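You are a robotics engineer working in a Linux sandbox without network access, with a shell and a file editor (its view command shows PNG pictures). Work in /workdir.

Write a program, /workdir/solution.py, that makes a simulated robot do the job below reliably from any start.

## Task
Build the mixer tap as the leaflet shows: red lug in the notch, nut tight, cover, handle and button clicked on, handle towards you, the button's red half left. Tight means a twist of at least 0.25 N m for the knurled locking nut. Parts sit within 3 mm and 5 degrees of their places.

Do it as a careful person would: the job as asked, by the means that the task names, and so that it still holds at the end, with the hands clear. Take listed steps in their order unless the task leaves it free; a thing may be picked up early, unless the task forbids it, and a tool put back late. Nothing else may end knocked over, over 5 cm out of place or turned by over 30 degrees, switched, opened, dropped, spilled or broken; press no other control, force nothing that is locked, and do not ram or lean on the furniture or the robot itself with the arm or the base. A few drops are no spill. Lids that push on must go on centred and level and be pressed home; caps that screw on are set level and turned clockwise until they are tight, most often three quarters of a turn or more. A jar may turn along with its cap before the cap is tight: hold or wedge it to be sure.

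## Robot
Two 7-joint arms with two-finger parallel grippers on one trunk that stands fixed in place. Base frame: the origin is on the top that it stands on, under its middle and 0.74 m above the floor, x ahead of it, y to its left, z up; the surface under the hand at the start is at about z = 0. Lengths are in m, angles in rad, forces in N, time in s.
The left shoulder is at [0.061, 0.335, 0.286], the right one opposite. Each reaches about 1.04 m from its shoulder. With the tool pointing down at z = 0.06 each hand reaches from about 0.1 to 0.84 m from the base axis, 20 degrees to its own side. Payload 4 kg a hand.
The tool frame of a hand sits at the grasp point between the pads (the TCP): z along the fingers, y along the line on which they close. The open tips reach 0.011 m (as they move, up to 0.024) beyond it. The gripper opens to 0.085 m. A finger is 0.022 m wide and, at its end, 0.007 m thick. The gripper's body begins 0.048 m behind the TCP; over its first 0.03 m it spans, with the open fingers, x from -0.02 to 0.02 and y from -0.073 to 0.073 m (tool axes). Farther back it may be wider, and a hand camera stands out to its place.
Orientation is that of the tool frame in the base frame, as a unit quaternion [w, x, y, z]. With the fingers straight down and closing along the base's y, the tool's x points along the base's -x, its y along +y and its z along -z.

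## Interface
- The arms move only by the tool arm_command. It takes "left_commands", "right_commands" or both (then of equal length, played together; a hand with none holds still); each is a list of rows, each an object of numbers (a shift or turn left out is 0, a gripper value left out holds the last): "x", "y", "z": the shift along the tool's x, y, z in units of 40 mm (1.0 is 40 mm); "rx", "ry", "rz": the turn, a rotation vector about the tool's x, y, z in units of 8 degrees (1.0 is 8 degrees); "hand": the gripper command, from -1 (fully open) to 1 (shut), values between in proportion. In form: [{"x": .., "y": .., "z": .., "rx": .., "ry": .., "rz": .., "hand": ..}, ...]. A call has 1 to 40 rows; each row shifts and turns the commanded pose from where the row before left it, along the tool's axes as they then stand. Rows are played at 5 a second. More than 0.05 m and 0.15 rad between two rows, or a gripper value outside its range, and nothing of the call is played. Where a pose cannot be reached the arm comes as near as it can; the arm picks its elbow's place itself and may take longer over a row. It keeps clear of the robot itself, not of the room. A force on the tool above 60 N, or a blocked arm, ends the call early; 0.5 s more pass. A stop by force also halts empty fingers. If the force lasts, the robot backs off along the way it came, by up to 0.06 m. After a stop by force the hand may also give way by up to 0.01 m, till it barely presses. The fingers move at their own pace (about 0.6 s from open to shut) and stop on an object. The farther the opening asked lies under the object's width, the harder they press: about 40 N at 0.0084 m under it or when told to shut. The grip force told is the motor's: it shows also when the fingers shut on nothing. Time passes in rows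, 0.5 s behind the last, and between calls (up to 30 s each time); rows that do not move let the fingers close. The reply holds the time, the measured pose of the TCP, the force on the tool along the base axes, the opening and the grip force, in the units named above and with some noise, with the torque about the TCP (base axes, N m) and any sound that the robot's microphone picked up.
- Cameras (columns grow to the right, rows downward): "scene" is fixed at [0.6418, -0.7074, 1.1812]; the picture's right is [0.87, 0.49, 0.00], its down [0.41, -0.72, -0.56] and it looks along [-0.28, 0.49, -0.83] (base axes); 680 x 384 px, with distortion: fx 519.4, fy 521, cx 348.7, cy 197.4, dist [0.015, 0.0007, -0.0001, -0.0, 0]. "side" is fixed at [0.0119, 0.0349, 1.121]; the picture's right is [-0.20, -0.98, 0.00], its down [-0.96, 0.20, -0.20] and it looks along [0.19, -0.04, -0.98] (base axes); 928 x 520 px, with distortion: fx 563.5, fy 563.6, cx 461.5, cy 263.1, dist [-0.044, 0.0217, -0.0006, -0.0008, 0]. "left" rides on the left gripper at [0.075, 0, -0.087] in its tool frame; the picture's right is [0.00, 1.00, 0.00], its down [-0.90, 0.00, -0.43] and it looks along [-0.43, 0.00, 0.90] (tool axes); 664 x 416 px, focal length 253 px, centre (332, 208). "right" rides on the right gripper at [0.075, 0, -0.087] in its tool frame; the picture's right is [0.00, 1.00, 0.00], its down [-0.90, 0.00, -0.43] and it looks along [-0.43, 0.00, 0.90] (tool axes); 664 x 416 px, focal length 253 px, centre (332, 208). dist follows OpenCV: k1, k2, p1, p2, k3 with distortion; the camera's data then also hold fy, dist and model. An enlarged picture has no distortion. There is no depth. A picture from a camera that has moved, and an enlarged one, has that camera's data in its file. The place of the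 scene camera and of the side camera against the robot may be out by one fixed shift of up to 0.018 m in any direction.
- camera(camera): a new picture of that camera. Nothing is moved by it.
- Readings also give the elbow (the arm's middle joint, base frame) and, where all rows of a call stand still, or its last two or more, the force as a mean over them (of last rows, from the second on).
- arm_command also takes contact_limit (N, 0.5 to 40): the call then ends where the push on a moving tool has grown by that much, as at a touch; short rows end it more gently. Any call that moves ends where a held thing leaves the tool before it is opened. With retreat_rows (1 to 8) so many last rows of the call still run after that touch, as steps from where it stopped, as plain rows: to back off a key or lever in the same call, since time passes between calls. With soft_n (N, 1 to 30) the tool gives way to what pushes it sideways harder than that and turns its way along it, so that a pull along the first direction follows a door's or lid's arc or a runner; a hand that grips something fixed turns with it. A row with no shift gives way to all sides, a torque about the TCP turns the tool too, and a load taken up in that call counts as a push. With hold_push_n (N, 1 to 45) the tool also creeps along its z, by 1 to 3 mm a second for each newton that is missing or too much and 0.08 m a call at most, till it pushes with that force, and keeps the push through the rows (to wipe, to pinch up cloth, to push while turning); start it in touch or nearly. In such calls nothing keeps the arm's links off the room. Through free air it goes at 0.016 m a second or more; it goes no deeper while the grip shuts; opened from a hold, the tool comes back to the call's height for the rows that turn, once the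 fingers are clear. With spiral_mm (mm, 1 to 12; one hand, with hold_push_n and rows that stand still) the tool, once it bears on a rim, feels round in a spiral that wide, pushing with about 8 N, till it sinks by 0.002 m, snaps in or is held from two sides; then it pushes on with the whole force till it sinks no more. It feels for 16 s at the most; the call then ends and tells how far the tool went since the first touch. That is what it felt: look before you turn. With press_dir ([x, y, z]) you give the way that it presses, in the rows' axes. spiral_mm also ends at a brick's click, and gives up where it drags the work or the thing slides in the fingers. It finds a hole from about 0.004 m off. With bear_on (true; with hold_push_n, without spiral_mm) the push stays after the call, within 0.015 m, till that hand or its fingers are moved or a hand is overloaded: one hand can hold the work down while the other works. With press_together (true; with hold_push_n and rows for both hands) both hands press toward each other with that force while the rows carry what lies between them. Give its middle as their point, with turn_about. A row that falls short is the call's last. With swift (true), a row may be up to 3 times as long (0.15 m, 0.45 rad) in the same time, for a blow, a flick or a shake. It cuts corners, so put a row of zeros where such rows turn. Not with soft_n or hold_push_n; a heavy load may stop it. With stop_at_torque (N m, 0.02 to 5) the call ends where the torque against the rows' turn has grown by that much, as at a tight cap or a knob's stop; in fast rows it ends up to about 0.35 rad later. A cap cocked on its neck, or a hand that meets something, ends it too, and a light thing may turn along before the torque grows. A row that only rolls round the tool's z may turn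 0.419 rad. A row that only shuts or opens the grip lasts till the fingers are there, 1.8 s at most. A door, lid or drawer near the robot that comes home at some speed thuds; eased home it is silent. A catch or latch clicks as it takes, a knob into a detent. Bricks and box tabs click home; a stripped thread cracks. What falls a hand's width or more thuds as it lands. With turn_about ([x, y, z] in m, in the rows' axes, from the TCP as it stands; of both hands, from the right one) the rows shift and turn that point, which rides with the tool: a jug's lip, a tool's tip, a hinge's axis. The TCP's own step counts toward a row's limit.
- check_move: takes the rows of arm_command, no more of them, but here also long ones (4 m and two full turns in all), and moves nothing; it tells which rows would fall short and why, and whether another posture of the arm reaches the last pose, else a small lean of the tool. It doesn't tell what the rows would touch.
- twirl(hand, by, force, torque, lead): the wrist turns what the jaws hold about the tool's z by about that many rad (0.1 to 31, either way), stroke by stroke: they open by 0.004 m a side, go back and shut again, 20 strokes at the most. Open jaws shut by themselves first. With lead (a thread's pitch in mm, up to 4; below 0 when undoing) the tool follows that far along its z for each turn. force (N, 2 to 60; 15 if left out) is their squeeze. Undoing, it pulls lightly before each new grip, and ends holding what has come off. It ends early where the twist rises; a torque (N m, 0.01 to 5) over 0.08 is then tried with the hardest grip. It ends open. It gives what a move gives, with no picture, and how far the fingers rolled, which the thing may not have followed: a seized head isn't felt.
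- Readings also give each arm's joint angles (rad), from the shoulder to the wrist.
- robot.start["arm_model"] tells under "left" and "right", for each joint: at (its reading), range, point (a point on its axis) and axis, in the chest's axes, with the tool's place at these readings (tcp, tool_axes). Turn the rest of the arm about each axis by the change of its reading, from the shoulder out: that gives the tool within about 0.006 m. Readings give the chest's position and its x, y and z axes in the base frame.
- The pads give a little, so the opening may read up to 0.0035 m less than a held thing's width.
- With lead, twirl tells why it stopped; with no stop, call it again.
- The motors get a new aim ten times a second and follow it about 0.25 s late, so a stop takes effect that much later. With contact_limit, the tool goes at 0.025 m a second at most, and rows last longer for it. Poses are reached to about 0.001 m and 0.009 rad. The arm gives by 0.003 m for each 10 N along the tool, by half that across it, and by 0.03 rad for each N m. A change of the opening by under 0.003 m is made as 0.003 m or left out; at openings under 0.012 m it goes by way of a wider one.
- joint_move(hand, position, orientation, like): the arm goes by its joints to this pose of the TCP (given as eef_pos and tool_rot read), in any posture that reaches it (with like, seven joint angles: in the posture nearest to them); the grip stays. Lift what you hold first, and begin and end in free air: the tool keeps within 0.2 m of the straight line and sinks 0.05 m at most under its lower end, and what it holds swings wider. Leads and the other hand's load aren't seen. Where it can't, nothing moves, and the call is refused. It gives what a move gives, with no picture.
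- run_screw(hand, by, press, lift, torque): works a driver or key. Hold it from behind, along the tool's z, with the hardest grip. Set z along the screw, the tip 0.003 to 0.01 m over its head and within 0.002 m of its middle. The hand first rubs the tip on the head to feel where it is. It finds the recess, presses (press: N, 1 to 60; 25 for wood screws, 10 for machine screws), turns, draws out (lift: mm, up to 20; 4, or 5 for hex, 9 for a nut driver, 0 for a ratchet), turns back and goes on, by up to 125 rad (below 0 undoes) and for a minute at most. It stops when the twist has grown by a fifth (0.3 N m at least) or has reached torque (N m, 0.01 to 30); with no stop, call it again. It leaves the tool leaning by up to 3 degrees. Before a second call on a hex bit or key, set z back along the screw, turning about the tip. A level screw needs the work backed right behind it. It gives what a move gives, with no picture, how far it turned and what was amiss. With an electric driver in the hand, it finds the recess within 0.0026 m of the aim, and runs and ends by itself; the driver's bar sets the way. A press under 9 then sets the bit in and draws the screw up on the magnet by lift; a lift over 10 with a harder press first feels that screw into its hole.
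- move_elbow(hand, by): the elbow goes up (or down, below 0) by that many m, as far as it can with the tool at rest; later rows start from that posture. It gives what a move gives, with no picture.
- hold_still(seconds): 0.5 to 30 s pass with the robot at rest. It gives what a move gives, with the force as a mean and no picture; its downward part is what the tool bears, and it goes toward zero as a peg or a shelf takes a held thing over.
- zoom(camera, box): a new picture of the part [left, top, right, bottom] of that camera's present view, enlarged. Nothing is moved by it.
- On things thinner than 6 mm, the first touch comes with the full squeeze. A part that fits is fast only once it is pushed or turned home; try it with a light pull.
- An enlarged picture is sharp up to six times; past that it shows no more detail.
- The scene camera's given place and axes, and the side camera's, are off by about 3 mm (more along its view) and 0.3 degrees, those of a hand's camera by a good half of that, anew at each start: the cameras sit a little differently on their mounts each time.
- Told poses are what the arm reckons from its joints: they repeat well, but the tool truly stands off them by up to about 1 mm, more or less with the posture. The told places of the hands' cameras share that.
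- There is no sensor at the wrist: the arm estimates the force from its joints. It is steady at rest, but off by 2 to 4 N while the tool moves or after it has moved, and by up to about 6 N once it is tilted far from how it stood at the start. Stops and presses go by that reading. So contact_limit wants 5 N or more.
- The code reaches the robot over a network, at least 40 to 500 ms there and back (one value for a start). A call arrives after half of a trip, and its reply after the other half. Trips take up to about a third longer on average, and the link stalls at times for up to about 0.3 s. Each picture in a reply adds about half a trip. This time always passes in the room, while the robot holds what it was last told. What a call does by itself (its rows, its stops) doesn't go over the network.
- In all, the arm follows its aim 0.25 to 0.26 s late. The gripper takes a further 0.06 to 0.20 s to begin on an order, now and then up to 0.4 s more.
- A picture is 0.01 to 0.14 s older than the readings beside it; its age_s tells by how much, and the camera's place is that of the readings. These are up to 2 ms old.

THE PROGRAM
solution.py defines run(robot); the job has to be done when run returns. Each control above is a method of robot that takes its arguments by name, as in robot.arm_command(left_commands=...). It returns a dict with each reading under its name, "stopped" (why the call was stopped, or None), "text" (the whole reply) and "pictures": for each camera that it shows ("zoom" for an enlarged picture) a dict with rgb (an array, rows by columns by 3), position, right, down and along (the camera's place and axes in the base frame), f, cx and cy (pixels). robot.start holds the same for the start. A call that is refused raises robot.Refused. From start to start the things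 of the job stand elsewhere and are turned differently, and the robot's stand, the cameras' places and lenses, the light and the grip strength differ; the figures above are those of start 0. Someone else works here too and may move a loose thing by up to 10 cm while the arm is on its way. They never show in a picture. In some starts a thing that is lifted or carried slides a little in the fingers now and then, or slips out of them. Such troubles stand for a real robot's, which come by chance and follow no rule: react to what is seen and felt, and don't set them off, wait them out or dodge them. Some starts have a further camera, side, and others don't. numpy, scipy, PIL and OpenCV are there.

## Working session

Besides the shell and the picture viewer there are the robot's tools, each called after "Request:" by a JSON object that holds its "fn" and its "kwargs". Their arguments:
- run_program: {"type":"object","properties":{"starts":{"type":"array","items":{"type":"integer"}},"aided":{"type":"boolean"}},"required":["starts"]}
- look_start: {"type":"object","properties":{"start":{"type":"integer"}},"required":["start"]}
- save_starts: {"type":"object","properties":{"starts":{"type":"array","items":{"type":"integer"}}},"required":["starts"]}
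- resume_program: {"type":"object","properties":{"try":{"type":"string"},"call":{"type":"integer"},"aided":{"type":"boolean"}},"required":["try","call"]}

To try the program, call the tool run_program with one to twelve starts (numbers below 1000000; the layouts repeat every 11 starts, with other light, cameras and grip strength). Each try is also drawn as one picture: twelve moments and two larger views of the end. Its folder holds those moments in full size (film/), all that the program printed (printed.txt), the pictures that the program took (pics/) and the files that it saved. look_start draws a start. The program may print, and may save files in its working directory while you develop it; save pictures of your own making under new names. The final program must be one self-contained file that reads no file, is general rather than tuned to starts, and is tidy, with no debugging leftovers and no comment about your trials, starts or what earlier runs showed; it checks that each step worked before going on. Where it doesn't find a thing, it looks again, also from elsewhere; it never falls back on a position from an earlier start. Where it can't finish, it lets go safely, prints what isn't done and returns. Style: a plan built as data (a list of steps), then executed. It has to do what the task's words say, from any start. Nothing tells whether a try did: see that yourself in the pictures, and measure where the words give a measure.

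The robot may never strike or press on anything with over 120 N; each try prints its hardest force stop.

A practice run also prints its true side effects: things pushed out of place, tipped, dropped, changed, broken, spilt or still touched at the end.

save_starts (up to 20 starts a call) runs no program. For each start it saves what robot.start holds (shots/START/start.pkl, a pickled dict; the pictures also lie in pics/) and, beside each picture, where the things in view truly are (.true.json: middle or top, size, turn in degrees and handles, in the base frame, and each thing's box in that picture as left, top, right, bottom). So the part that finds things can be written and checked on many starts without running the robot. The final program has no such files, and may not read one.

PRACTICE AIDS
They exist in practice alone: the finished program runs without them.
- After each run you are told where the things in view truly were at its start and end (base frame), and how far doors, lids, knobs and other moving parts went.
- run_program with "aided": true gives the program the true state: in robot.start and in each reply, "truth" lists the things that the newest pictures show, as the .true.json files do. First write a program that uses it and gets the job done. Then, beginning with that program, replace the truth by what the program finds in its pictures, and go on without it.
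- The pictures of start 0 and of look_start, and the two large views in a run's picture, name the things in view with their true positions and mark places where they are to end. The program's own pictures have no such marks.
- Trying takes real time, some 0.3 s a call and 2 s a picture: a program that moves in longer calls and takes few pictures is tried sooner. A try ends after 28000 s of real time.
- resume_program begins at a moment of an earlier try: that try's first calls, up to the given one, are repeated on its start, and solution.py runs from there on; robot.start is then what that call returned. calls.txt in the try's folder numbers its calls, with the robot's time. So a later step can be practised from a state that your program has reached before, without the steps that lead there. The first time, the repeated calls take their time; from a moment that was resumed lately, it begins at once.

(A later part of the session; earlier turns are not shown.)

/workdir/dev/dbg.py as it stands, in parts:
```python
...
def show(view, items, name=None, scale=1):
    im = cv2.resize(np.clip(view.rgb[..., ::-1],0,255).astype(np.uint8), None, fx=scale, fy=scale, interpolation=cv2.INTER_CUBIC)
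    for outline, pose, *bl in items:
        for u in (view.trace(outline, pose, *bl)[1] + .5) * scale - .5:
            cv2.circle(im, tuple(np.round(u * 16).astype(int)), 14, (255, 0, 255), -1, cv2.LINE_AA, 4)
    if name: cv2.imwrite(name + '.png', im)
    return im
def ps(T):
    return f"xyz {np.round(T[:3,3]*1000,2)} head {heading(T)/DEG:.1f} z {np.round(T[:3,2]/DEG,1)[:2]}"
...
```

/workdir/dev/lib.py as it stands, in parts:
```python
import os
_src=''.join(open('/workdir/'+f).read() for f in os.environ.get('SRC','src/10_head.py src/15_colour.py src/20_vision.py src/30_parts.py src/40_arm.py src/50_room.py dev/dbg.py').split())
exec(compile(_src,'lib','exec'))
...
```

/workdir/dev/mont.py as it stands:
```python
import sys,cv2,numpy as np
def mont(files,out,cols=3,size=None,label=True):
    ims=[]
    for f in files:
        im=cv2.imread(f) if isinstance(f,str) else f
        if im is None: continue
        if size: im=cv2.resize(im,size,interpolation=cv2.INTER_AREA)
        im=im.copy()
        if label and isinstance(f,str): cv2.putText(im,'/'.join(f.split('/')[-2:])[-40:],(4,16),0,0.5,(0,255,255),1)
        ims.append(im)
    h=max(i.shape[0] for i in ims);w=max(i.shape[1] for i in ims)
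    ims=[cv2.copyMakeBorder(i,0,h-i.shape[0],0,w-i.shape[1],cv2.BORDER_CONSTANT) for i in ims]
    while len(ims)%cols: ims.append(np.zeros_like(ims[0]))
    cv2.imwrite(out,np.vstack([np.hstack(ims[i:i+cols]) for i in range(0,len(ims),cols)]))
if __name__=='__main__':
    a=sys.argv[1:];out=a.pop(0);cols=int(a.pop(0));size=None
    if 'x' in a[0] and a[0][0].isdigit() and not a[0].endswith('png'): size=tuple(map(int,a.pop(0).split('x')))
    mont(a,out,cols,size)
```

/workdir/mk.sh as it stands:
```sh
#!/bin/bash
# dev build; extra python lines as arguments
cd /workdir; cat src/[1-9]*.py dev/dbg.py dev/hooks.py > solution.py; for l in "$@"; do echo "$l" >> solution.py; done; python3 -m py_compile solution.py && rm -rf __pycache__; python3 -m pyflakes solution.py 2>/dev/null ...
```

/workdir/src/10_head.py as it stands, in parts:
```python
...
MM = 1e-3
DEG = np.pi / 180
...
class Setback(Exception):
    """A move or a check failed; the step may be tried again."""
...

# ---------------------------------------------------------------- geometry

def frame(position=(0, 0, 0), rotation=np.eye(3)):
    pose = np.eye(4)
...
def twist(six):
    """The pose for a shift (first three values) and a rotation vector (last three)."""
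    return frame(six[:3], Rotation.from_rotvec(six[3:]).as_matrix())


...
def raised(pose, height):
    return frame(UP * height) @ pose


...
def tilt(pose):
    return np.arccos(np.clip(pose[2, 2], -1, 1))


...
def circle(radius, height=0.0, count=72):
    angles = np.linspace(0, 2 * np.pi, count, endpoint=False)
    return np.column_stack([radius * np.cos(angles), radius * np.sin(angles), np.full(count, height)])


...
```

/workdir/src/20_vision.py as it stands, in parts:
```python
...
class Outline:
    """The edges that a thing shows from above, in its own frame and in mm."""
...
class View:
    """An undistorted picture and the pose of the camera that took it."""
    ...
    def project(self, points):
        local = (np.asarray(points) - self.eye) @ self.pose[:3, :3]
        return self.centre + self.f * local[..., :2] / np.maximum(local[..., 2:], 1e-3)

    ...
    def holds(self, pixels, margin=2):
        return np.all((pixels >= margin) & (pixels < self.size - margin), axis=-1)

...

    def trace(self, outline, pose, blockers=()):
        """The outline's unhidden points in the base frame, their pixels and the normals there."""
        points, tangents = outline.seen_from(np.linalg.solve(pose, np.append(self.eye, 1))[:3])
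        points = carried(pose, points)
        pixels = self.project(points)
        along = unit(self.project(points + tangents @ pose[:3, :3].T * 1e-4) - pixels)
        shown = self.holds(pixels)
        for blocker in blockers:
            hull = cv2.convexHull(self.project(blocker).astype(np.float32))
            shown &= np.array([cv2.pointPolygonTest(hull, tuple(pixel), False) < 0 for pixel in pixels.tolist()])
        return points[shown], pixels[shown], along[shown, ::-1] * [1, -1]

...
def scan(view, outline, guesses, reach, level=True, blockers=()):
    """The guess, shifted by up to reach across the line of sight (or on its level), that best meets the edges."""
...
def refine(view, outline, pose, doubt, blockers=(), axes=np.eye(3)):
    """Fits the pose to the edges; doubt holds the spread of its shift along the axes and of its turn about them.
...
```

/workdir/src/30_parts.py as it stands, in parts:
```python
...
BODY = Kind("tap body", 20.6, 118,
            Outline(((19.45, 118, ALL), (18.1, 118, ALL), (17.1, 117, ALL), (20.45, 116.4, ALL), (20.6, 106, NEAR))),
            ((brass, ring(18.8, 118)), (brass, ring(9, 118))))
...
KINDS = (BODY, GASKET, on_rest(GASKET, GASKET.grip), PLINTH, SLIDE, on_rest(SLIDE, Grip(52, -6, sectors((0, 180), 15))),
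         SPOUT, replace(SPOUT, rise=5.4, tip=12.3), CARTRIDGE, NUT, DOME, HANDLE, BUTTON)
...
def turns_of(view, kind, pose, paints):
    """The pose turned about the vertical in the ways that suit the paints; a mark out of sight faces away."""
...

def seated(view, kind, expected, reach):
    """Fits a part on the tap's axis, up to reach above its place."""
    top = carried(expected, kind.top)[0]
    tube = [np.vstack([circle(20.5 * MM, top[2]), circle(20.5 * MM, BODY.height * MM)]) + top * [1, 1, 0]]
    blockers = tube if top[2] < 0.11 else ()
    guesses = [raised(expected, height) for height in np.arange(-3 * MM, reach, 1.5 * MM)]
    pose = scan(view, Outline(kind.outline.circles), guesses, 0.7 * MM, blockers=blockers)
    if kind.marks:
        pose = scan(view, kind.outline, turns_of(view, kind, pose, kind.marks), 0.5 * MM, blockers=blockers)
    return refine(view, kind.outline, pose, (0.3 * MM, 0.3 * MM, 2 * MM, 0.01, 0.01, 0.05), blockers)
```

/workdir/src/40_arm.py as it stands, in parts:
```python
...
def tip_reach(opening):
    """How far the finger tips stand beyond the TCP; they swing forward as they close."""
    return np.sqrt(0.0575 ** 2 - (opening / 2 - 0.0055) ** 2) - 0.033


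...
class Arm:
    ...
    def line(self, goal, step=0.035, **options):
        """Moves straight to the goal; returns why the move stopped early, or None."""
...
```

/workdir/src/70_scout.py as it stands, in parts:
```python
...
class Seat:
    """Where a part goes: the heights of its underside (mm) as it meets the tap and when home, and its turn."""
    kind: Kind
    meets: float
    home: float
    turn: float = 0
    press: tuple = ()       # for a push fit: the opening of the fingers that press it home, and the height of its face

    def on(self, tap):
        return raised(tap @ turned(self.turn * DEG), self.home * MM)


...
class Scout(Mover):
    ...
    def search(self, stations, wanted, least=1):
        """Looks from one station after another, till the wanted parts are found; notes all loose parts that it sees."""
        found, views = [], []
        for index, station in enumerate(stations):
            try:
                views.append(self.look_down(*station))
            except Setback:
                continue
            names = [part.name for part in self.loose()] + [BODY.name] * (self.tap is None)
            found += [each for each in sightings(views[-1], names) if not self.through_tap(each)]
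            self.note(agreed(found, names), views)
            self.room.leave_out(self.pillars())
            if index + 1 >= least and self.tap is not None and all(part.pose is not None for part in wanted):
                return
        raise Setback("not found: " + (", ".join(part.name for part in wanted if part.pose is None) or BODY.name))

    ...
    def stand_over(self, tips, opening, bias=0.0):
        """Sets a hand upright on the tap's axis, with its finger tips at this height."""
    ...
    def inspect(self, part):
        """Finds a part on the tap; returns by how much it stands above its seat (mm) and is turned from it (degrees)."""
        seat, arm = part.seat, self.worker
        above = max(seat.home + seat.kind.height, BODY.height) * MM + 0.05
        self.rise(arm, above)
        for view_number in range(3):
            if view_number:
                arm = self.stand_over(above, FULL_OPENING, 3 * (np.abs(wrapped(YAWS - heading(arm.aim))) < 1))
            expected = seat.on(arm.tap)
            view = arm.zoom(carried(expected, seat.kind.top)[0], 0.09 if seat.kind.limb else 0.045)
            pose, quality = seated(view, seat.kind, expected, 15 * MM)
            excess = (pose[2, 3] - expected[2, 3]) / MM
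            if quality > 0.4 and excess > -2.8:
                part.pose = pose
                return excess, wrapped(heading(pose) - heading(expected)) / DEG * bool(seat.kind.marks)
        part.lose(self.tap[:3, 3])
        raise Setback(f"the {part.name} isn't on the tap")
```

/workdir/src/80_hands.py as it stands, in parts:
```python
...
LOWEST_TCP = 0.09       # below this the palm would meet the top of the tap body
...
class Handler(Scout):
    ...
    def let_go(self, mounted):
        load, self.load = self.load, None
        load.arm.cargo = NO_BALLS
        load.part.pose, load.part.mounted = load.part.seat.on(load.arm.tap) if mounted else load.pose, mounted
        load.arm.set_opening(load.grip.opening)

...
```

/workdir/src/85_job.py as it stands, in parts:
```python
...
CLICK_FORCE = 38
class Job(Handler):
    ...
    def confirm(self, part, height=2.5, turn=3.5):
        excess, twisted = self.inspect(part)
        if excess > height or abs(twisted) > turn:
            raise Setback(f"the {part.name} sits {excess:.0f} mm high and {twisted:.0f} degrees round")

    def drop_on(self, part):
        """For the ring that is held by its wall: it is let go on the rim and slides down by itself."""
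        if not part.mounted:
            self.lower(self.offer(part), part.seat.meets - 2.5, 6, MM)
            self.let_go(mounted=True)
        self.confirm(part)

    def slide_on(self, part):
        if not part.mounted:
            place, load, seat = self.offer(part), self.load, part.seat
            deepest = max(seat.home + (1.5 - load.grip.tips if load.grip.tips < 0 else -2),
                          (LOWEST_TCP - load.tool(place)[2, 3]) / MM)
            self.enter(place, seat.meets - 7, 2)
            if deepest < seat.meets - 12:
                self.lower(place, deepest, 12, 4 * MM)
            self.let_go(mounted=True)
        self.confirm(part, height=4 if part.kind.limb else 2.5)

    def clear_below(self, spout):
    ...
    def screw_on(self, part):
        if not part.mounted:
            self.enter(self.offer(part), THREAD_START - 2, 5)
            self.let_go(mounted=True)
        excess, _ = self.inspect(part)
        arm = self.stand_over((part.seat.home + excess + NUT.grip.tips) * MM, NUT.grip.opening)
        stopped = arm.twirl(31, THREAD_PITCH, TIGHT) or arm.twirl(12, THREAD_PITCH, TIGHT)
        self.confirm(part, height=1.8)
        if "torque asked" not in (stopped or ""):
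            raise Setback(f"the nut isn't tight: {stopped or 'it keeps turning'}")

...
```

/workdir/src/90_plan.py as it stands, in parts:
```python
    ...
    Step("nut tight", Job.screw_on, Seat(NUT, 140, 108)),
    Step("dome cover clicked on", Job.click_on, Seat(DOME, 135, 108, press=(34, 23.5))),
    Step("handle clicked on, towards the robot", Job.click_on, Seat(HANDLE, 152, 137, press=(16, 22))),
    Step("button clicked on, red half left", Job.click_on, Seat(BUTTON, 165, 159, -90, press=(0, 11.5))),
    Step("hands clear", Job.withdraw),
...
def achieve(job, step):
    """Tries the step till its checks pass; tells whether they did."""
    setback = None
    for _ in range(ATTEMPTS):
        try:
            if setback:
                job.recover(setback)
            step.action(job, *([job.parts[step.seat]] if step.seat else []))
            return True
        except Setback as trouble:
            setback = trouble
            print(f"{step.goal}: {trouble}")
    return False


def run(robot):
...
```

```bash
cd /workdir; sed -n 1,120p runs/021_start3/printed.txt | cut -c1-220; ls runs/021_start3 | head -80
```

```text
=== 0 parts found (call 0, t 0, real 0)
   #2 t2 r joint0  p[ 289.6 -180.2  360. ] F[-0.1  0.5  1.2] w85.1 
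  take right cost 1.44 yaw 180 lean 0 swivel -0.00
   #10 t12 r joint0  p[ 341.7 -432.7  370.1] F[ 0.8 -0.4 -1.5] w85.1 
   #12 t16 l joint0  p[ 249.3 -140.3  360.2] F[ 1.7  1.4 -0.2] w85.1 
  take left cost 0.13 yaw 0 lean 0 swivel 0.00
   #21 t35 l joint0  p[269.6 259.9 360.3] F[-0.4 -0.7  0.2] w85.1 
  take left cost 0.39 yaw 180 lean 0 swivel 0.45
   #30 t50 l joint0  p[270. 260. 360.] F[-1.7  0.5  0.9] w85.1 
  take left cost 0.18 yaw 0 lean 0 swivel 0.00
  search: xyz [ 252.89 -101.77   -0.  ] head -179.9 z [0. 0.] 
      gasket 14 xyz [140.55 231.25  13.93] head 105.6 z [-0. -0.]
      plinth ring 0 xyz [398.98 177.71  -0.03] head 0.0 z [0. 0.]
      slide ring 14 xyz [187.76  66.89  13.98] head 106.3 z [-0. -0.]
      spout 0.5 xyz [125.26 -38.89   0.49] head -53.3 z [ 0.6 -0.7]
      slide ring 14 xyz [162.29 147.8   14.02] head 108.5 z [-0.  0.]
      cartridge 0 xyz [ 366.51 -122.93    0.04] head 2.6 z [-0.  0.]
      nut 0 xyz [433.21 277.82   0.03] head -0.0 z [-0.  0.]
      dome cover 0 xyz [ 413.8  -372.29    0.07] head -0.0 z [-0.  0.]
      handle 0 xyz [ 325.45 -288.08    0.06] head 179.7 z [-0.  0.]
      button 0 xyz [ 393.99 -281.82   -0.01] head -172.4 z [-0.  0.]
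=== 1 tap body measured (call 37, t 50, real 45)
   #39 t60 l joint0  p[ 252.8 -101.9  289.7] F[ 0.4  1.  -0.6] w85.1 
  take left cost 0.07 yaw 50 lean 0 swivel 0.00
   #40 t61 l arm_c1  p[ 252.7 -101.8  290. ] F[ 0.4  0.9 -0.6] w85.1 
    f001_sighted_tap q 0.73 xyz [256.54 -99.68   2.46] head -179.9 z [ 0. -0.] | d [3.6 2.1 2.5] 0.0deg
   #42 t63 l arm_c4  p[ 252.6 -102.   150. ] F[0.  0.9 0. ] w85.1 
    f002_sighted_tap q 0.75 xyz [256.58 -99.13   2.28] head -179.9 z [ 0. -0.] | d [ 0.   0.5 -0.2] 0.0deg
   #44 t66 l arm_c7  p[ 252.8 -102.2  199.8] F[-0.6  0.  -1.6] w85.1 
    f003_sighted_tap q 0.79 xyz [256.76 -98.51   1.91] head -179.9 z [ 0. -0.] | d [ 0.2  0.6 -0.4] 0.0deg
   #46 t68 l arm_c7  p[ 252.9 -101.6  149.7] F[0.3 0.5 0.1] w85.1 
    f004_sighted_tap q 0.76 xyz [255.88 -97.56   2.31] head -179.9 z [0. 0.] | d [-0.9  0.9  0.4] 0.0deg
   #48 t70 l arm_c3  p[ 252.4 -101.2  250. ] F[ 0.7  0.  -0.7] w85.1 
    f005_sighted_tap q 0.76 xyz [256.25 -97.8    2.42] head -179.9 z [0. 0.] | d [ 0.4 -0.2  0.1] 0.0deg
  calib left [ 0.6 -0.1  2.1 -1.  -1.3 -0.7] xyz [255.72 -98.67   0.37] head -179.9 z [0. 0.]
   #50 t72 l arm_c2  p[ 253.4 -101.5  290.2] F[ 2.1 -0.1 -2. ] w85.1 
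   #51 t74 l joint0  p[ 99.8 103.9 370. ] F[ 1.7  0.2 -0.9] w85.1 
   #53 t80 r joint0  p[ 252.8 -101.8  290. ] F[ 1.  -0.7  0.7] w85.1 
  take right cost 0.19 yaw -160 lean 0 swivel -0.00
   #54 t81 r arm_c1  p[ 253.  -101.8  290.2] F[ 0.9 -0.8  0.8] w85.1 
    f006_sighted_tap q 0.70 xyz [253.46 -99.45   0.84] head -179.9 z [0. 0.] | d [0.6 2.3 0.8] 0.0deg
   #56 t83 r arm_c4  p[ 252.4 -101.8  150.4] F[-1.  -1.9  0.2] w85.1 
    f007_sighted_tap q 0.80 xyz [253.67 -99.25   0.23] head -179.9 z [0. 0.] | d [ 0.2  0.2 -0.6] 0.0deg
   #58 t85 r arm_c7  p[ 253.  -101.6  199.5] F[-0.1 -0.3 -1.1] w85.1 
    f008_sighted_tap q 0.77 xyz [ 252.41 -100.43    0.59] head -179.9 z [-0.  0.] | d [-1.3 -1.2  0.4] 0.0deg
   #60 t88 r arm_c7  p[ 253.1 -102.   150.1] F[-0.1 -0.5  1.6] w85.1 
    f009_sighted_tap q 0.81 xyz [ 252.99 -101.79    0.26] head -179.9 z [-0.  0.] | d [ 0.6 -1.4 -0.3] 0.0deg
   #62 t90 r arm_c3  p[ 252.4 -101.7  250.1] F[ 0.2 -1.9  0.6] w85.1 
    f010_sighted_tap q 0.75 xyz [ 253.16 -101.61    0.61] head -179.9 z [-0.  0.] | d [0.2 0.2 0.4] 0.0deg
  calib right [0.5 1.2 0.9 0.4 0.4 0.1] xyz [ 254.15 -100.72    0.07] head -179.9 z [0. 0.]
=== 2 gasket on the body (call 63, t 90, real 60)
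   #64 t91 r arm_c2  p[ 252.7 -102.   290.2] F[-0.7 -0.6  2.1] w85.1 
   #65 t102 l joint0  p[236.  477.7 369.6] F[ 1.1  1.3 -1.4] w85.1 
   #67 t110 r joint0  p[163.  225.5 290.2] F[ 0.8 -1.1  0.2] w85.1 
  take right cost 0.75 yaw 76 lean 0 swivel -0.00
   #68 t112 r arm_c1 [0.6] p[162.7 225.6 289.9] F[ 0.7 -1.1  0.1] w16.3 
   #69 t114 r arm_c6  p[162.7 225.9 108.2] F[-0.3 -0.7  1.1] w16.3 
    f011_lying_gasket q 0.00 xyz [135.43 226.     0.2 ] head 105.6 z [-0. -0.] | d [-5.1 -5.3  0.3] 0.0deg
    f012_lying_gasket q 0.74 xyz [137.77 229.22  13.56] head 103.7 z [-0.  0.] | d [-2.8 -2.  -0.4] 1.9deg
   #71 t116 r arm_c4  p[159.8 222.7  45.5] F[ 0.3 -1.1  1.3] w16.3 
   #72 t118 r arm_c6 {'contact_limit': 6} p[159.9 222.8  37.9] F[ 1.6 -2.2  2. ] w16.3 stopped in row 6 (right hand): TOUCH
   #73 t119 r arm_c1 [1.0] p[159.9 222.9  38.1] F[ 0.4 -1.9  1.7] w9.1 
   #74 t120 r arm_c5  p[159.9 222.5  72.9] F[-1.4 -0.1  0.8] w9.1 
   #75 t123 r arm_c9  p[159.4 222.4 289.4] F[-0.3 -0.2  1. ] w9.1 
   #77 t128 r joint0  p[273.9 -89.1 290.3] F[ 0.2 -1.1  0.4] w9.1 
  take right cost 0.22 yaw 120 lean 0 swivel -0.00
   #78 t130 r arm_c6  p[273.8 -89.2 159.6] F[ 0.1 -1.   0.4] w9.1 
    f013_gripped_gasket q 0.66 xyz [ 253.55 -100.92  135.72] head 149.9 z [0.1 0.2] | d [-0.3 -0.1  0.7] 0.2deg
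   #80 t131 r arm_c1  p[274.  -89.  147.1] F[-0.1 -0.6  0.1] w9.1 
   #81 t134 r arm_c8 {'contact_limit': 6} p[274.3 -88.9 142.3] F[-0.4 -2.   2. ] w9.1 stopped in row 8 (right hand): TOUCH
  lower to 115.5 -> 118.4
   #82 t135 r arm_c1 [0.6] p[274.3 -88.8 142.2] F[-0.5 -1.7  1.7] w17.3 
   #83 t136 r arm_c2  p[273.9 -89.2 167.7] F[ 1.6 -0.4  0.4] w17.3 
    f014_seated_gasket q 0.15 xyz [ 255.1  -101.19   31.36] head -179.9 z [-0.1  0. ] | d [ 1.  -0.5  1.3] 0.1deg
   #85 t138 r arm_c5  p[274.1 -89.4 290.2] F[ 0.1 -1.5  2.3] w17.3 
   #87 t142 r joint0  p[ 254.  -101.2  289.6] F[ 1.1 -0.7  2.4] w17.3 
  take right cost 0.06 yaw 180 lean 0 swivel -0.00
   #88 t144 r arm_c1 [-1.0] p[ 254.  -101.1  289.5] F[ 1.1 -0.8  2.4] w85.1 
   #89 t145 r arm_c3  p[ 254.3 -100.6  198.7] F[ 0.3 -1.1  1.1] w85.1 
   #90 t146 r arm_c1  p[ 253.6 -101.1  179.2] F[-0.8 -2.2  2.2] w85.1 
    f015_seated_gasket q 0.15 xyz [ 255.18 -100.71   31.92] head -179.8 z [ 0. -0.] | d [1.  0.  1.9] 0.1deg
   #92 t148 r arm_c5  p[ 254.  -101.3  290.7] F[-0.8 -2.8  0.7] w85.1 
   #94 t152 r joint0  p[ 253.9 -100.9  290.3] F[ 1.2 -0.6  1.2] w85.1 
  take right cost 0.06 yaw 120 lean 0 swivel -0.00
   #95 t153 r arm_c1 [-1.0] p[ 253.9 -100.9  290.4] F[ 1.2 -0.6  1.2] w85.1 
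   #96 t154 r arm_c3  p[ 254.1 -100.5  199. ] F[ 0.4 -1.1  0.3] w85.1 
   #97 t155 r arm_c1  p[ 253.8 -100.9  178.8] F[ 0.6 -0.8  0.8] w85.1 
    f016_seated_gasket q 0.15 xyz [ 255.14 -100.7    32.1 ] head -179.8 z [0. 0.] | d [1. 0. 2.] 0.1deg
gasket on the body: the gasket isn't on the tap
   #99 t157 r arm_c5  p[ 253.9 -100.9  290.3] F[-0.4 -0.7  0.9] w85.1 
   #100 t160 r joint0  p[ 359.6 -330.4  370. ] F[-0.7 -0.6 -0.2] w85.1 
   #102 t168 l joint0  p[255.  -99.8 359.7] F[1.5 1.9 0.4] w85.1 
  take left cost 0.14 yaw -21 lean 0 swivel 0.00
   #110 t177 l joint0  p[236.5 182.3 369.7] F[ 0.6 -1.2  0.3] w85.1 
   #112 t181 r joint0  p[254.8 -99.6 359.8] F[ 0.1 -1.5  0.7] w85.1 
  take right cost 0.07 yaw 159 lean 0 swivel -0.00
   #121 t190 r joint0  p[ 249.8 -140.6  359.9] F[-1.5 -0.8  1.1] w85.1 
  take right cost 0.03 yaw 180 lean 0 swivel -0.00
   #129 t201 r joint0  p[ 342.2 -432.7  370.5] F[ 0.  -0.8  1.1] w85.1 
   #131 t204 l joint0  p[ 249.7 -140.3  360. ] F[-0.3  0.6  0. ] w85.1 
  take left cost 0.05 yaw 0 lean 0 swivel 0.00
   #139 t214 l joint0  p[229.6 329.6 369.7] F[1.9 1.3 1.1] w85.1 
   #141 t218 r joint0  p[249.9  50.3 359.8] F[-1.2 -0.7 -0.2] w85.1 
  take right cost 0.08 yaw 90 lean 0 swivel -0.00
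   #149 t230 r joint0  p[  89.  -163.2  370.5] F[-0.6 -0.7 -0.2] w85.1 
   #151 t237 l joint0  p[249.7  50.1 359.8] F[ 0.8  1.7 -0.2] w85.1 
  take left cost 0.13 yaw -90 lean 0 swivel 0.00
   #160 t250 r joint0  p[ 119.9 -170.3  360.4] F[-1.5 -0.3  2.2] w85.1 
  take right cost 0.12 yaw 0 lean 0 swivel -0.00
   #169 t263 l joint0  p[380.4  50.5 359.7] F[-0.5 -0.8 -0.6] w85.1 
  take left cost 0.11 yaw 180 lean 0 swivel 0.00
   #177 t272 r joint0  p[ 219.7 -388.5  370. ] F[-0.3  0.3  2.7] w85.1 
   #179 t280 l joint0  p[  -0.1 -170.1  359.9] F[ 1.4  1.2 -0.2] w85.1 
  take left cost 0.45 yaw -90 lean 0 swivel 0.00
   #187 t290 l joint0  p[112.2  35.5 369.8] F[ 0.4 -0.3 -0.9] w85.1 
   #189 t295 r joint0  p[ 420.5 -350.1  360.4] F[ 0.2 -0.5  0. ] w85.1 
  take right cost 1.06 yaw -165 lean 0 swivel 0.45
   #198 t308 l joint0  p[120.2 169.7 359.6] F[-0.8 -0.5 -1.2] w85.1 
  take left cost 0.07 yaw 0 lean 0 swivel 0.00
   #207 t326 r joint0  p[ 249.8 -449.9  359.9] F[ 1.1 -0.2  0.6] w85.1 
calls.txt
f001_sighted_tap.jpg
f001_sighted_tap.pkl
f002_sighted_tap.jpg
f002_sighted_tap.pkl
f003_sighted_tap.jpg
f003_sighted_tap.pkl
f004_sighted_tap.jpg
f004_sighted_tap.pkl
f005_sighted_tap.jpg
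f005_sighted_tap.pkl
f006_sighted_tap.jpg
f006_sighted_tap.pkl
f007_sighted_tap.jpg
f007_sighted_tap.pkl
f008_sighted_tap.jpg
f008_sighted_tap.pkl
f009_sighted_tap.jpg
f009_sighted_tap.pkl
f010_sighted_tap.jpg
f010_sighted_tap.pkl
f011_lying_gasket.jpg
f011_lying_gasket.pkl
f012_lying_gasket.jpg
f012_lying_gasket.pkl
f013_gripped_gasket.jpg
f013_gripped_gasket.pkl
f014_seated_gasket.jpg
f014_seated_gasket.pkl
f015_seated_gasket.jpg
f015_seated_gasket.pkl
f016_seated_gasket.jpg
f016_seated_gasket.pkl
film
film.png
pics
printed.txt
solution.py
state0.pkl
state1.pkl
state13.pkl
state2.pkl
```

```bash
cd /workdir; python3 dev/mont.py my/m.png 2 runs/021_start3/f012*.jpg runs/021_start3/f013*.jpg runs/021_start3/f014*.jpg runs/021_start3/f015*.jpg runs/021_start3/f016*.jpg
```

```text
(no output)
```

View /workdir/my/m.png

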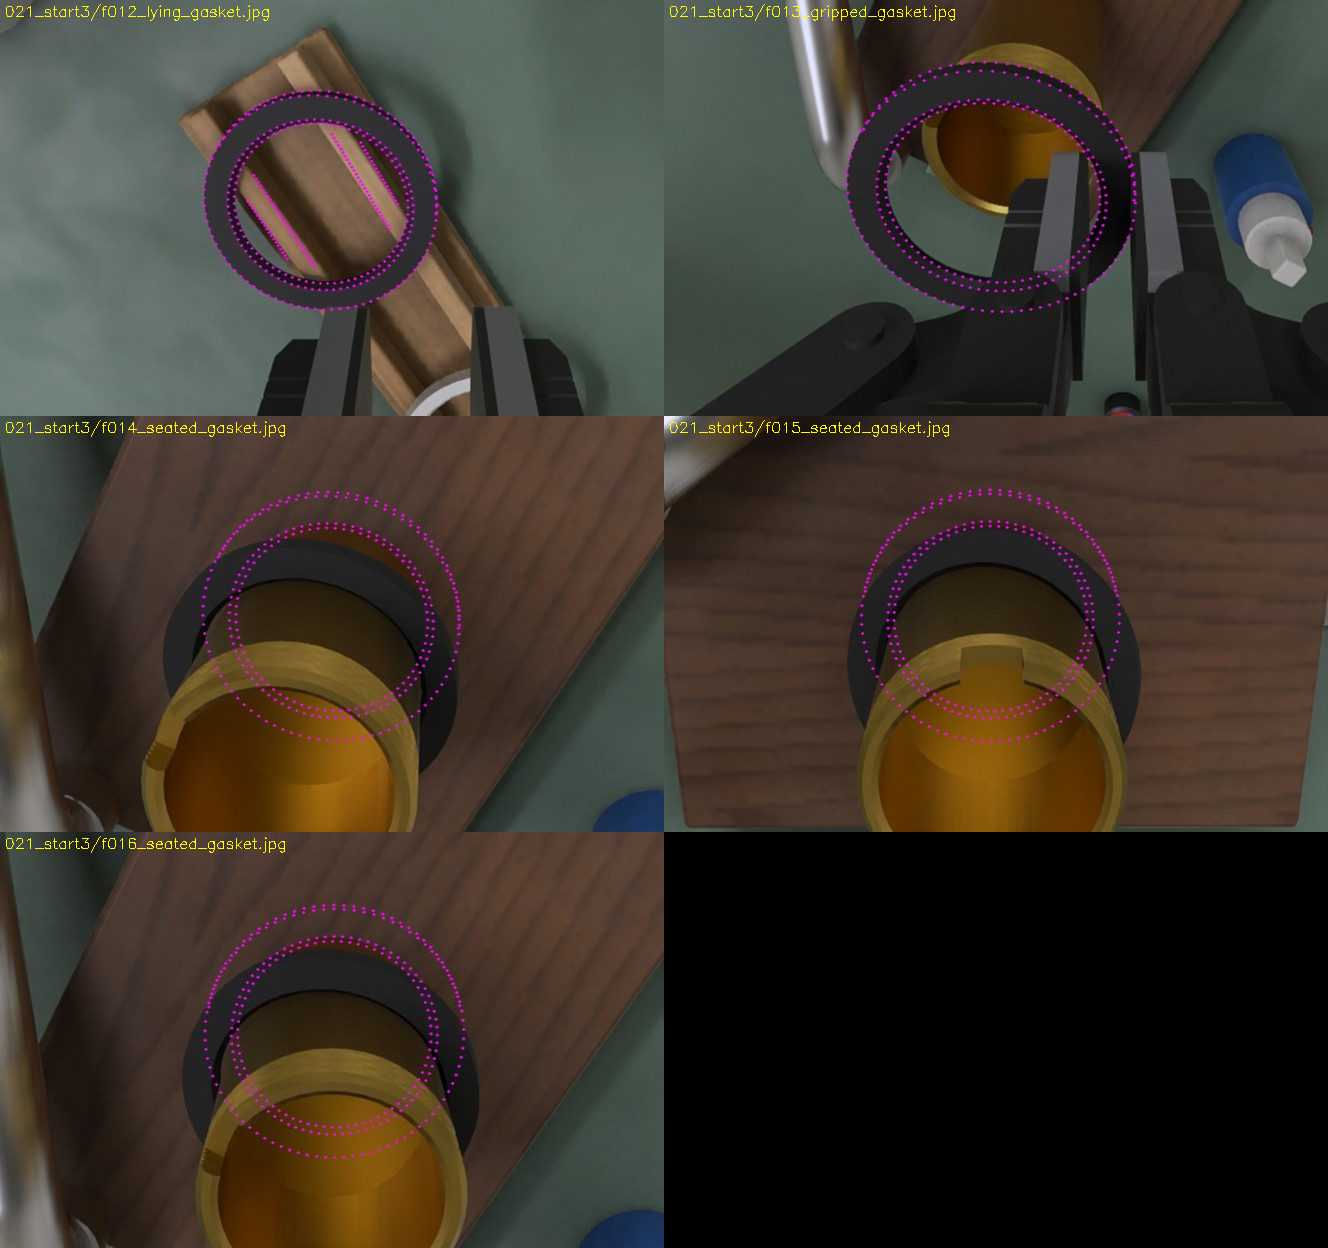

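```bash
cd /workdir; python3 - <<'E'
import re
p='src/20_vision.py';s=open(p).read()
s=s.replace('''    def trace(self, outline, pose, blockers=()):
        """The outline's unhidden points in the base frame, their pixels and the normals there."""''','''    def passes(self, points, tube):
        """Whether the lines of sight to the points miss an upright tube, given as x, y, top and radius."""
        rays = self.eye - points
        below = (tube[2] - points[:, 2]) / rays[:, 2]
        nearest = np.clip(((tube[:2] - points[:, :2]) * rays[:, :2]).sum(1) / (rays[:, :2] ** 2).sum(1), 0, below)
        return (below < 0) | (np.linalg.norm((points + nearest[:, None] * rays)[:, :2] - tube[:2], axis=1) > tube[3])

    def trace(self, outline, pose, tube=None):
        """The outline's unhidden points in the base frame, their pixels and the normals there."""''')
s=s.replace('''        shown = self.holds(pixels)
        for blocker in blockers:
            hull = cv2.convexHull(self.project(blocker).astype(np.float32))
            shown &= np.array([cv2.pointPolygonTest(hull, tuple(pixel), False) < 0 for pixel in pixels.tolist()])
''','''        shown = self.holds(pixels) & (tube is None or self.passes(points, tube))
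''')
s=s.replace('blockers=()','tube=None').replace('blockers','tube')
open(p,'w').write(s)
p='src/30_parts.py';s=open(p).read()
i=s.index('def seated')
s=s[:i]+'''def seated(view, kind, expected, reach):
    """Fits a part on the tap's axis, up to reach above its place, where it may also hang aslant."""
    tube = np.append(expected[:2, 3], [BODY.height * MM, 20.5 * MM])
    slants = [twist((0, 0, 0, *turn)) for turn in circle(9 * DEG, count=8)]
    level = [raised(expected, height) for height in np.arange(-3 * MM, reach, 1.5 * MM)]
    fits = []
    for guesses in level[:8], level + [guess @ slant for guess in level[3::2] for slant in slants]:
        pose = scan(view, Outline(kind.outline.circles), guesses, 0.7 * MM, tube=tube)
        if kind.marks:
            pose = scan(view, kind.outline, turns_of(view, kind, pose, kind.marks), 0.5 * MM, tube=tube)
        rocking = 0.01 + tilt(pose) / 4
        fits.append(refine(view, kind.outline, pose, (0.3 * MM, 0.3 * MM, 2 * MM, rocking, rocking, 0.05), tube))
        if fits[0][1] > 0.5:
            break
    return max(fits, key=lambda fit: fit[1])
'''
open(p,'w').write(s)
E
cat dev/lib.py; cat > dev/t14.py <<'E'
import sys,glob,pickle,time
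sys.path.insert(0,'/workdir/dev')
from lib import *
ims=[]
for f in sorted(sum([glob.glob(g) for g in sys.argv[1:]],[])):
    d=pickle.load(open(f,'rb'));v=View(d['rgb'].astype(np.float32),d['pose'],d['f'],d['centre']);k=KINDS[d['kind']]
    t=time.time();P,q=seated(v,k,d['guess'],max(0.124-d['guess'][2,3],0.02))
    print(f[-45:],f"q {q:.2f} (was {d['q']:.2f})",ps(P),f"{time.time()-t:.1f}s")
    ims.append(show(v,[(k.outline,P,np.append(d['guess'][:2,3],[.118,.0205]))]))
while len(ims)%3: ims.append(ims[0]*0)
cv2.imwrite('/workdir/my/m.png',np.vstack([np.hstack(ims[i:i+3]) for i in range(0,min(len(ims),12),3)]))
E
python3 dev/t14.py 'runs/021*/f*seated*.pkl'; ls runs/01[6-9]*/f*seated*.pkl runs/020*/f*seated*.pkl
```

```text
import os
_src=''.join(open('/workdir/'+f).read() for f in os.environ.get('SRC','src/10_head.py src/15_colour.py src/20_vision.py src/30_parts.py src/40_arm.py src/50_room.py dev/dbg.py').split())
exec(compile(_src,'lib','exec'))
import glob
def survey(n):
    f=sorted(glob.glob(f'/workdir/runs/*_start{n}/survey.pkl'))[-1]
    d=pickle.load(open(f,'rb'));out=[]
    for i in range(4):
        name,pics=d[i]
        g=colour_gain(pics[0]['rgb'],np.ones(3))
        out.append([View.of(p,np.zeros(6),g) for p in pics])
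    return d['truth'],out
NAMES={'base gasket':'gasket','plinth ring':'plinth ring','slide ring':'slide ring','swivel spout':'spout','valve cartridge':'cartridge','knurled locking nut':'nut','dome cover':'dome cover','tap handle':'handle','hot and cold button':'button'}
def true_poses(tr):
    out=[]
    for t in (tr.values() if isinstance(tr,dict) else tr):
        if t['name'] not in NAMES: continue
        k=[k for k in KINDS if k.name==NAMES[t['name']]][0];c=np.array(t['centre'],float);y=t['yaw']*DEG
        if k is SPOUT:
            R=spin(2,y-90*DEG)@spin(1,(12.3 if t['tilt']>6 else t['tilt'])*DEG);P=frame(c-R@[0.077,0,0.037],R)
        elif k is HANDLE:
            R=spin(2,y-90*DEG);P=frame(c-R@[0.0345,0,0.017],R)
        else:
            h=y-90*DEG if k is CARTRIDGE else y+np.pi
            P=frame([c[0],c[1],t['foot_top_z'][0]],spin(2,h))
        if not any(k2 is k and apart(P,P2)[0]<0.02 for k2,P2 in out): out.append((k,P))
    return out
def fitfile(pattern):
    f=sorted(glob.glob(pattern))[0];d=pickle.load(open(f,'rb'))
    d['view']=View(d['rgb'].astype(np.float32),d['pose'],d['f'],d['centre']);d['name']=f;return d
runs/021_start3/f014_seated_gasket.pkl q 0.80 (was 0.15) xyz [ 254.12 -100.53   67.83] head -179.6 z [ -1.2 -12.4] 0.7s
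runs/021_start3/f015_seated_gasket.pkl q 0.80 (was 0.15) xyz [ 254.58 -100.06   67.76] head 179.8 z [ -1.2 -12.3] 0.7s
runs/021_start3/f016_seated_gasket.pkl q 0.81 (was 0.15) xyz [ 254.18 -100.4    67.7 ] head -179.5 z [ -1.3 -12.5] 0.7s
runs/016_start0/f014_seated_gasket.pkl
runs/016_start0/f017_seated_plinth.pkl
runs/016_start0/f021_seated_slide.pkl
runs/016_start0/f025_seated_spout.pkl
runs/016_start0/f029_seated_slide.pkl
runs/016_start0/f032_seated_cartridge.pkl
runs/016_start0/f035_seated_nut.pkl
runs/016_start0/f040_seated_dome.pkl
runs/016_start0/f047_seated_handle.pkl
runs/016_start0/f052_seated_button.pkl
runs/019_start0/f003_seated_cartridge.pkl
runs/019_start0/f006_seated_nut.pkl
runs/020_start0/f003_seated_dome.pkl
runs/020_start0/f004_seated_dome.pkl
runs/020_start0/f009_seated_handle.pkl
runs/020_start0/f010_seated_handle.pkl
runs/020_start0/f013_seated_button.pkl
runs/020_start0/f014_seated_button.pkl
```

```bash
cd /workdir; python3 - <<'E'
p='src/10_head.py';s=open(p).read()
s=s.replace('''

# ---------------------------------------------------------------- geometry''','''

class Missing(Setback):
    """A thing wasn't seen from anywhere."""


# ---------------------------------------------------------------- geometry''')
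open(p,'w').write(s)
p='src/70_scout.py';s=open(p).read()
s=s.replace('raise Setback("not found: "','raise Missing("not found: "')
s=s.replace("    press: tuple = ()       # for a push fit: the opening of the fingers that press it home, and the height of its face\n","    press: float = 45       # the opening of the fingers when their tips press it down\n    sunk: float = 0         # how far below the part's top they meet it\n")
s=s.replace("seated(view, seat.kind, expected, 15 * MM)","seated(view, seat.kind, expected, (seat.meets + 8 - seat.home) * MM)")
open(p,'w').write(s)
p='src/85_job.py';s=open(p).read()
s=s.replace('''    def drop_on(self, part):''','''    def press(self, part, force):
        """Presses the part down with the finger tips, from where it was last seen."""
        seat = part.seat
        face = (seat.kind.height - seat.sunk) * MM
        arm = self.stand_over(part.pose[2, 3] + face + seat.kind.radius * MM * tilt(part.pose) + 5 * MM, seat.press * MM)
        deepest = seat.home * MM + face + tip_reach(seat.press * MM) - 17 * MM
        arm.line(raised(arm.aim, max(deepest, LOWEST_TCP) - arm.aim[2, 3]), step=MM, contact_limit=force)

    def tamp(self, part):
        """Presses down a ring that hangs on the tube. Below the fingers' reach, the next ring takes it along."""
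        allowed = max(4 if part.kind.limb else 2.5, LOWEST_TCP / MM - 14 - part.seat.home - part.kind.height)
        excess, twisted = self.inspect(part)
        if excess > allowed or abs(twisted) > 3.5:
            self.press(part, 15)
            self.confirm(part, allowed)

    def drop_on(self, part):''')
s=s.replace('''            self.let_go(mounted=True)
        self.confirm(part)

    def slide_on''','''            self.let_go(mounted=True)
        self.tamp(part)

    def slide_on''')
s=s.replace("        self.confirm(part, height=4 if part.kind.limb else 2.5)\n","        self.tamp(part)\n")
s=s.replace('''        excess, _ = self.inspect(part)
        opening, face = seat.press
        arm = self.stand_over((seat.home + excess + face + 5) * MM, opening * MM)
        arm.line(raised(arm.aim, -(max(excess, 0) + 22) * MM), step=MM, contact_limit=CLICK_FORCE)
''','''        self.inspect(part)
        self.press(part, CLICK_FORCE)
''')
open(p,'w').write(s)
p='src/90_plan.py';s=open(p).read()
s=s.replace("press=(34, 23.5)","press=34, sunk=1").replace("press=(16, 22)","press=16, sunk=6").replace("press=(0, 11.5)","press=0")
s=s.replace('''            print(f"{step.goal}: {trouble}")
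''','''            print(f"{step.goal}: {trouble}")
            if isinstance(trouble, Missing):
                break
''')
open(p,'w').write(s)
E
./mk.sh
```

```text
(no output)
```

Request:
{"fn": "run_program", "kwargs": {"starts": [3]}}

```text
start 3: the program ran to its end; ended at 418 s after 277 calls; force stops 0; side effects: none; picture: runs/022_start3/film.png
truly, at the start (base frame, m): base gasket middle [0.139, 0.23, 0.016], turned -74.0 degrees; plinth ring middle [0.397, 0.176, 0.007], turned -11.0 degrees; slide ring middle [0.163, 0.148, 0.016], turned -74.0 degrees; swivel spout middle [0.17, -0.101, 0.036], turned 37.0 degrees; slide ring middle [0.187, 0.065, 0.016], turned -74.0 degrees; valve cartridge middle [0.366, -0.124, 0.036], turned 90.0 degrees; knurled locking nut middle [0.433, 0.277, 0.008], turned 148.0 degrees; dome cover middle [0.415, -0.37, 0.012], turned -163.0 degrees; tap handle middle [0.293, -0.286, 0.017], turned -90.0 degrees; hot and cold button middle [0.393, -0.281, 0.006], turned 3.0 degrees; tap carton middle [0.63, 0.37, 0.035], turned -86.0 degrees; mixer tap leaflet middle [0.572, -0.181, 0.133], turned -91.0 degrees; ring rest middle [0.163, 0.148, 0.007], turned -74.0 degrees
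truly, at the end (base frame, m): base gasket middle [0.255, -0.101, 0.032], turned -32.0 degrees; plinth ring middle [0.255, -0.1, 0.041], turned -68.0 degrees; slide ring middle [0.165, 0.148, 0.016], turned -71.0 degrees; swivel spout middle [0.17, -0.101, 0.036], turned 37.0 degrees; slide ring middle [0.254, -0.1, 0.049], turned 8.0 degrees; valve cartridge middle [0.366, -0.124, 0.036], turned 90.0 degrees; knurled locking nut middle [0.433, 0.277, 0.008], turned 148.0 degrees; dome cover middle [0.415, -0.37, 0.012], turned -163.0 degrees; tap handle middle [0.293, -0.286, 0.017], turned -90.0 degrees; hot and cold button middle [0.393, -0.281, 0.006], turned 3.0 degrees; ring rest middle [0.167, 0.148, 0.007], turned -71.0 degrees; mixer tap leaflet middle [0.572, -0.181, 0.133], turned -91.0 degrees; prop block middle [0.225, -0.423, 0.017], turned -90.0 degrees
.8 -0.3 -0.7] w67.5 
   #255 t388 l joint0  p[126.1 -38.5 290.1] F[-0.6  0.7 -0.7] w67.5 
  take left cost 0.29 yaw -23 lean 1 swivel 0.00
   #256 t388 l arm_c1 [-0.6] p[126.1 -38.5 290.2] F[-0.6  0.5 -0.8] w67.5 
   #257 t390 l arm_c6  p[126.6 -38.5 112.4] F[ 0.   0.2 -0.1] w67.5 
    f063_lying_spout q 0.66 xyz [125.42 -37.22   1.82] head -179.3 z [-0.3 -1. ] | d [ 0.5 -0.5 -0.2] 126.0deg
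    f064_lying_spout q 0.35 xyz [118.74 -28.24   7.76] head -60.0 z [  7.8 -11.4] | d [-6.2  8.5  0.9] 6.7deg
   #259 t393 l arm_c8  p[126.1 -37.9 291. ] F[-0.2  0.5 -1.7] w67.5 
   #261 t396 l joint0  p[125.1 -38.9 290.5] F[ 0.4  0.1 -0.5] w67.5 
  take left cost 2.77 yaw 1 lean 1 swivel 0.00
   #262 t397 l arm_c1 [-0.6] p[125.  -38.9 290.4] F[ 0.4  0.1 -0.4] w67.5 
   #263 t399 l arm_c6  p[124.5 -38.9 112.3] F[ 0.9  2.2 -0.6] w67.5 
    f065_lying_spout q 0.92 xyz [124.67 -37.01   2.03] head -53.3 z [ 0.7 -0.9] | d [-0.8  0.2  0.2] 126.0deg
    f066_lying_spout q 0.57 xyz [121.07 -30.07   5.81] head -55.7 z [ 5.2 -8.7] | d [-4.4  7.2 -0.9] 123.5deg
   #265 t402 l arm_c8  p[124.7 -38.3 290.4] F[ 0.  -1.1 -0.6] w67.5 
   #267 t404 l joint0  p[126.2 -38.5 289.8] F[ 1.  -0.4 -0.6] w67.5 
  take left cost 0.29 yaw -23 lean 1 swivel 0.00
   #268 t405 l arm_c1 [-0.6] p[126.1 -38.5 289.8] F[ 1.  -0.5 -0.7] w67.5 
   #269 t407 l arm_c6  p[125.7 -38.6 113. ] F[-0.8  0.2 -0.3] w67.5 
    f067_lying_spout q 0.65 xyz [125.65 -37.21   1.91] head -179.3 z [-0.4 -0.8] | d [ 1.  -0.2 -0.1] 126.0deg
    f068_lying_spout q 0.34 xyz [119.32 -27.86   7.74] head -60.5 z [  7.3 -11.5] | d [-5.4  9.2  0.8] 7.2deg
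   #271 t410 l arm_c8  p[125.6 -38.2 290.6] F[ 0.4  0.6 -1.7] w67.5 
   #273 t412 l joint0  p[124.9 -39.1 289.6] F[ 0.4 -0.3 -0.1] w67.5 
  take left cost 2.82 yaw 1 lean 1 swivel 0.00
   #274 t413 l arm_c1 [-0.6] p[124.9 -39.  289.6] F[ 0.4 -0.3 -0.1] w67.5 
   #275 t415 l arm_c6  p[125.2 -38.3 112.2] F[ 0.9  0.3 -2. ] w67.5 
    f069_lying_spout q 0.90 xyz [124.75 -36.66   2.1 ] head -53.3 z [ 0.7 -1. ] | d [-0.9  0.6  0.2] 126.0deg
    f070_lying_spout q 0.59 xyz [121.16 -29.78   5.89] head -55.7 z [ 5.2 -8.8] | d [-4.5  7.5 -0.9] 123.5deg
spout on: the spout isn't where it was seen
=== 13 hands clear (call 276, t 415, real 167)
   #277 t418 l arm_c8  p[124.9 -38.9 291. ] F[-0.6  0.8 -1.4] w67.5 
Not done: spout on; upper slide ring on; cartridge in, its red lug in the notch; nut tight; dome cover clicked on; handle clicked on, towards the robot; button clicked on, red half left
```

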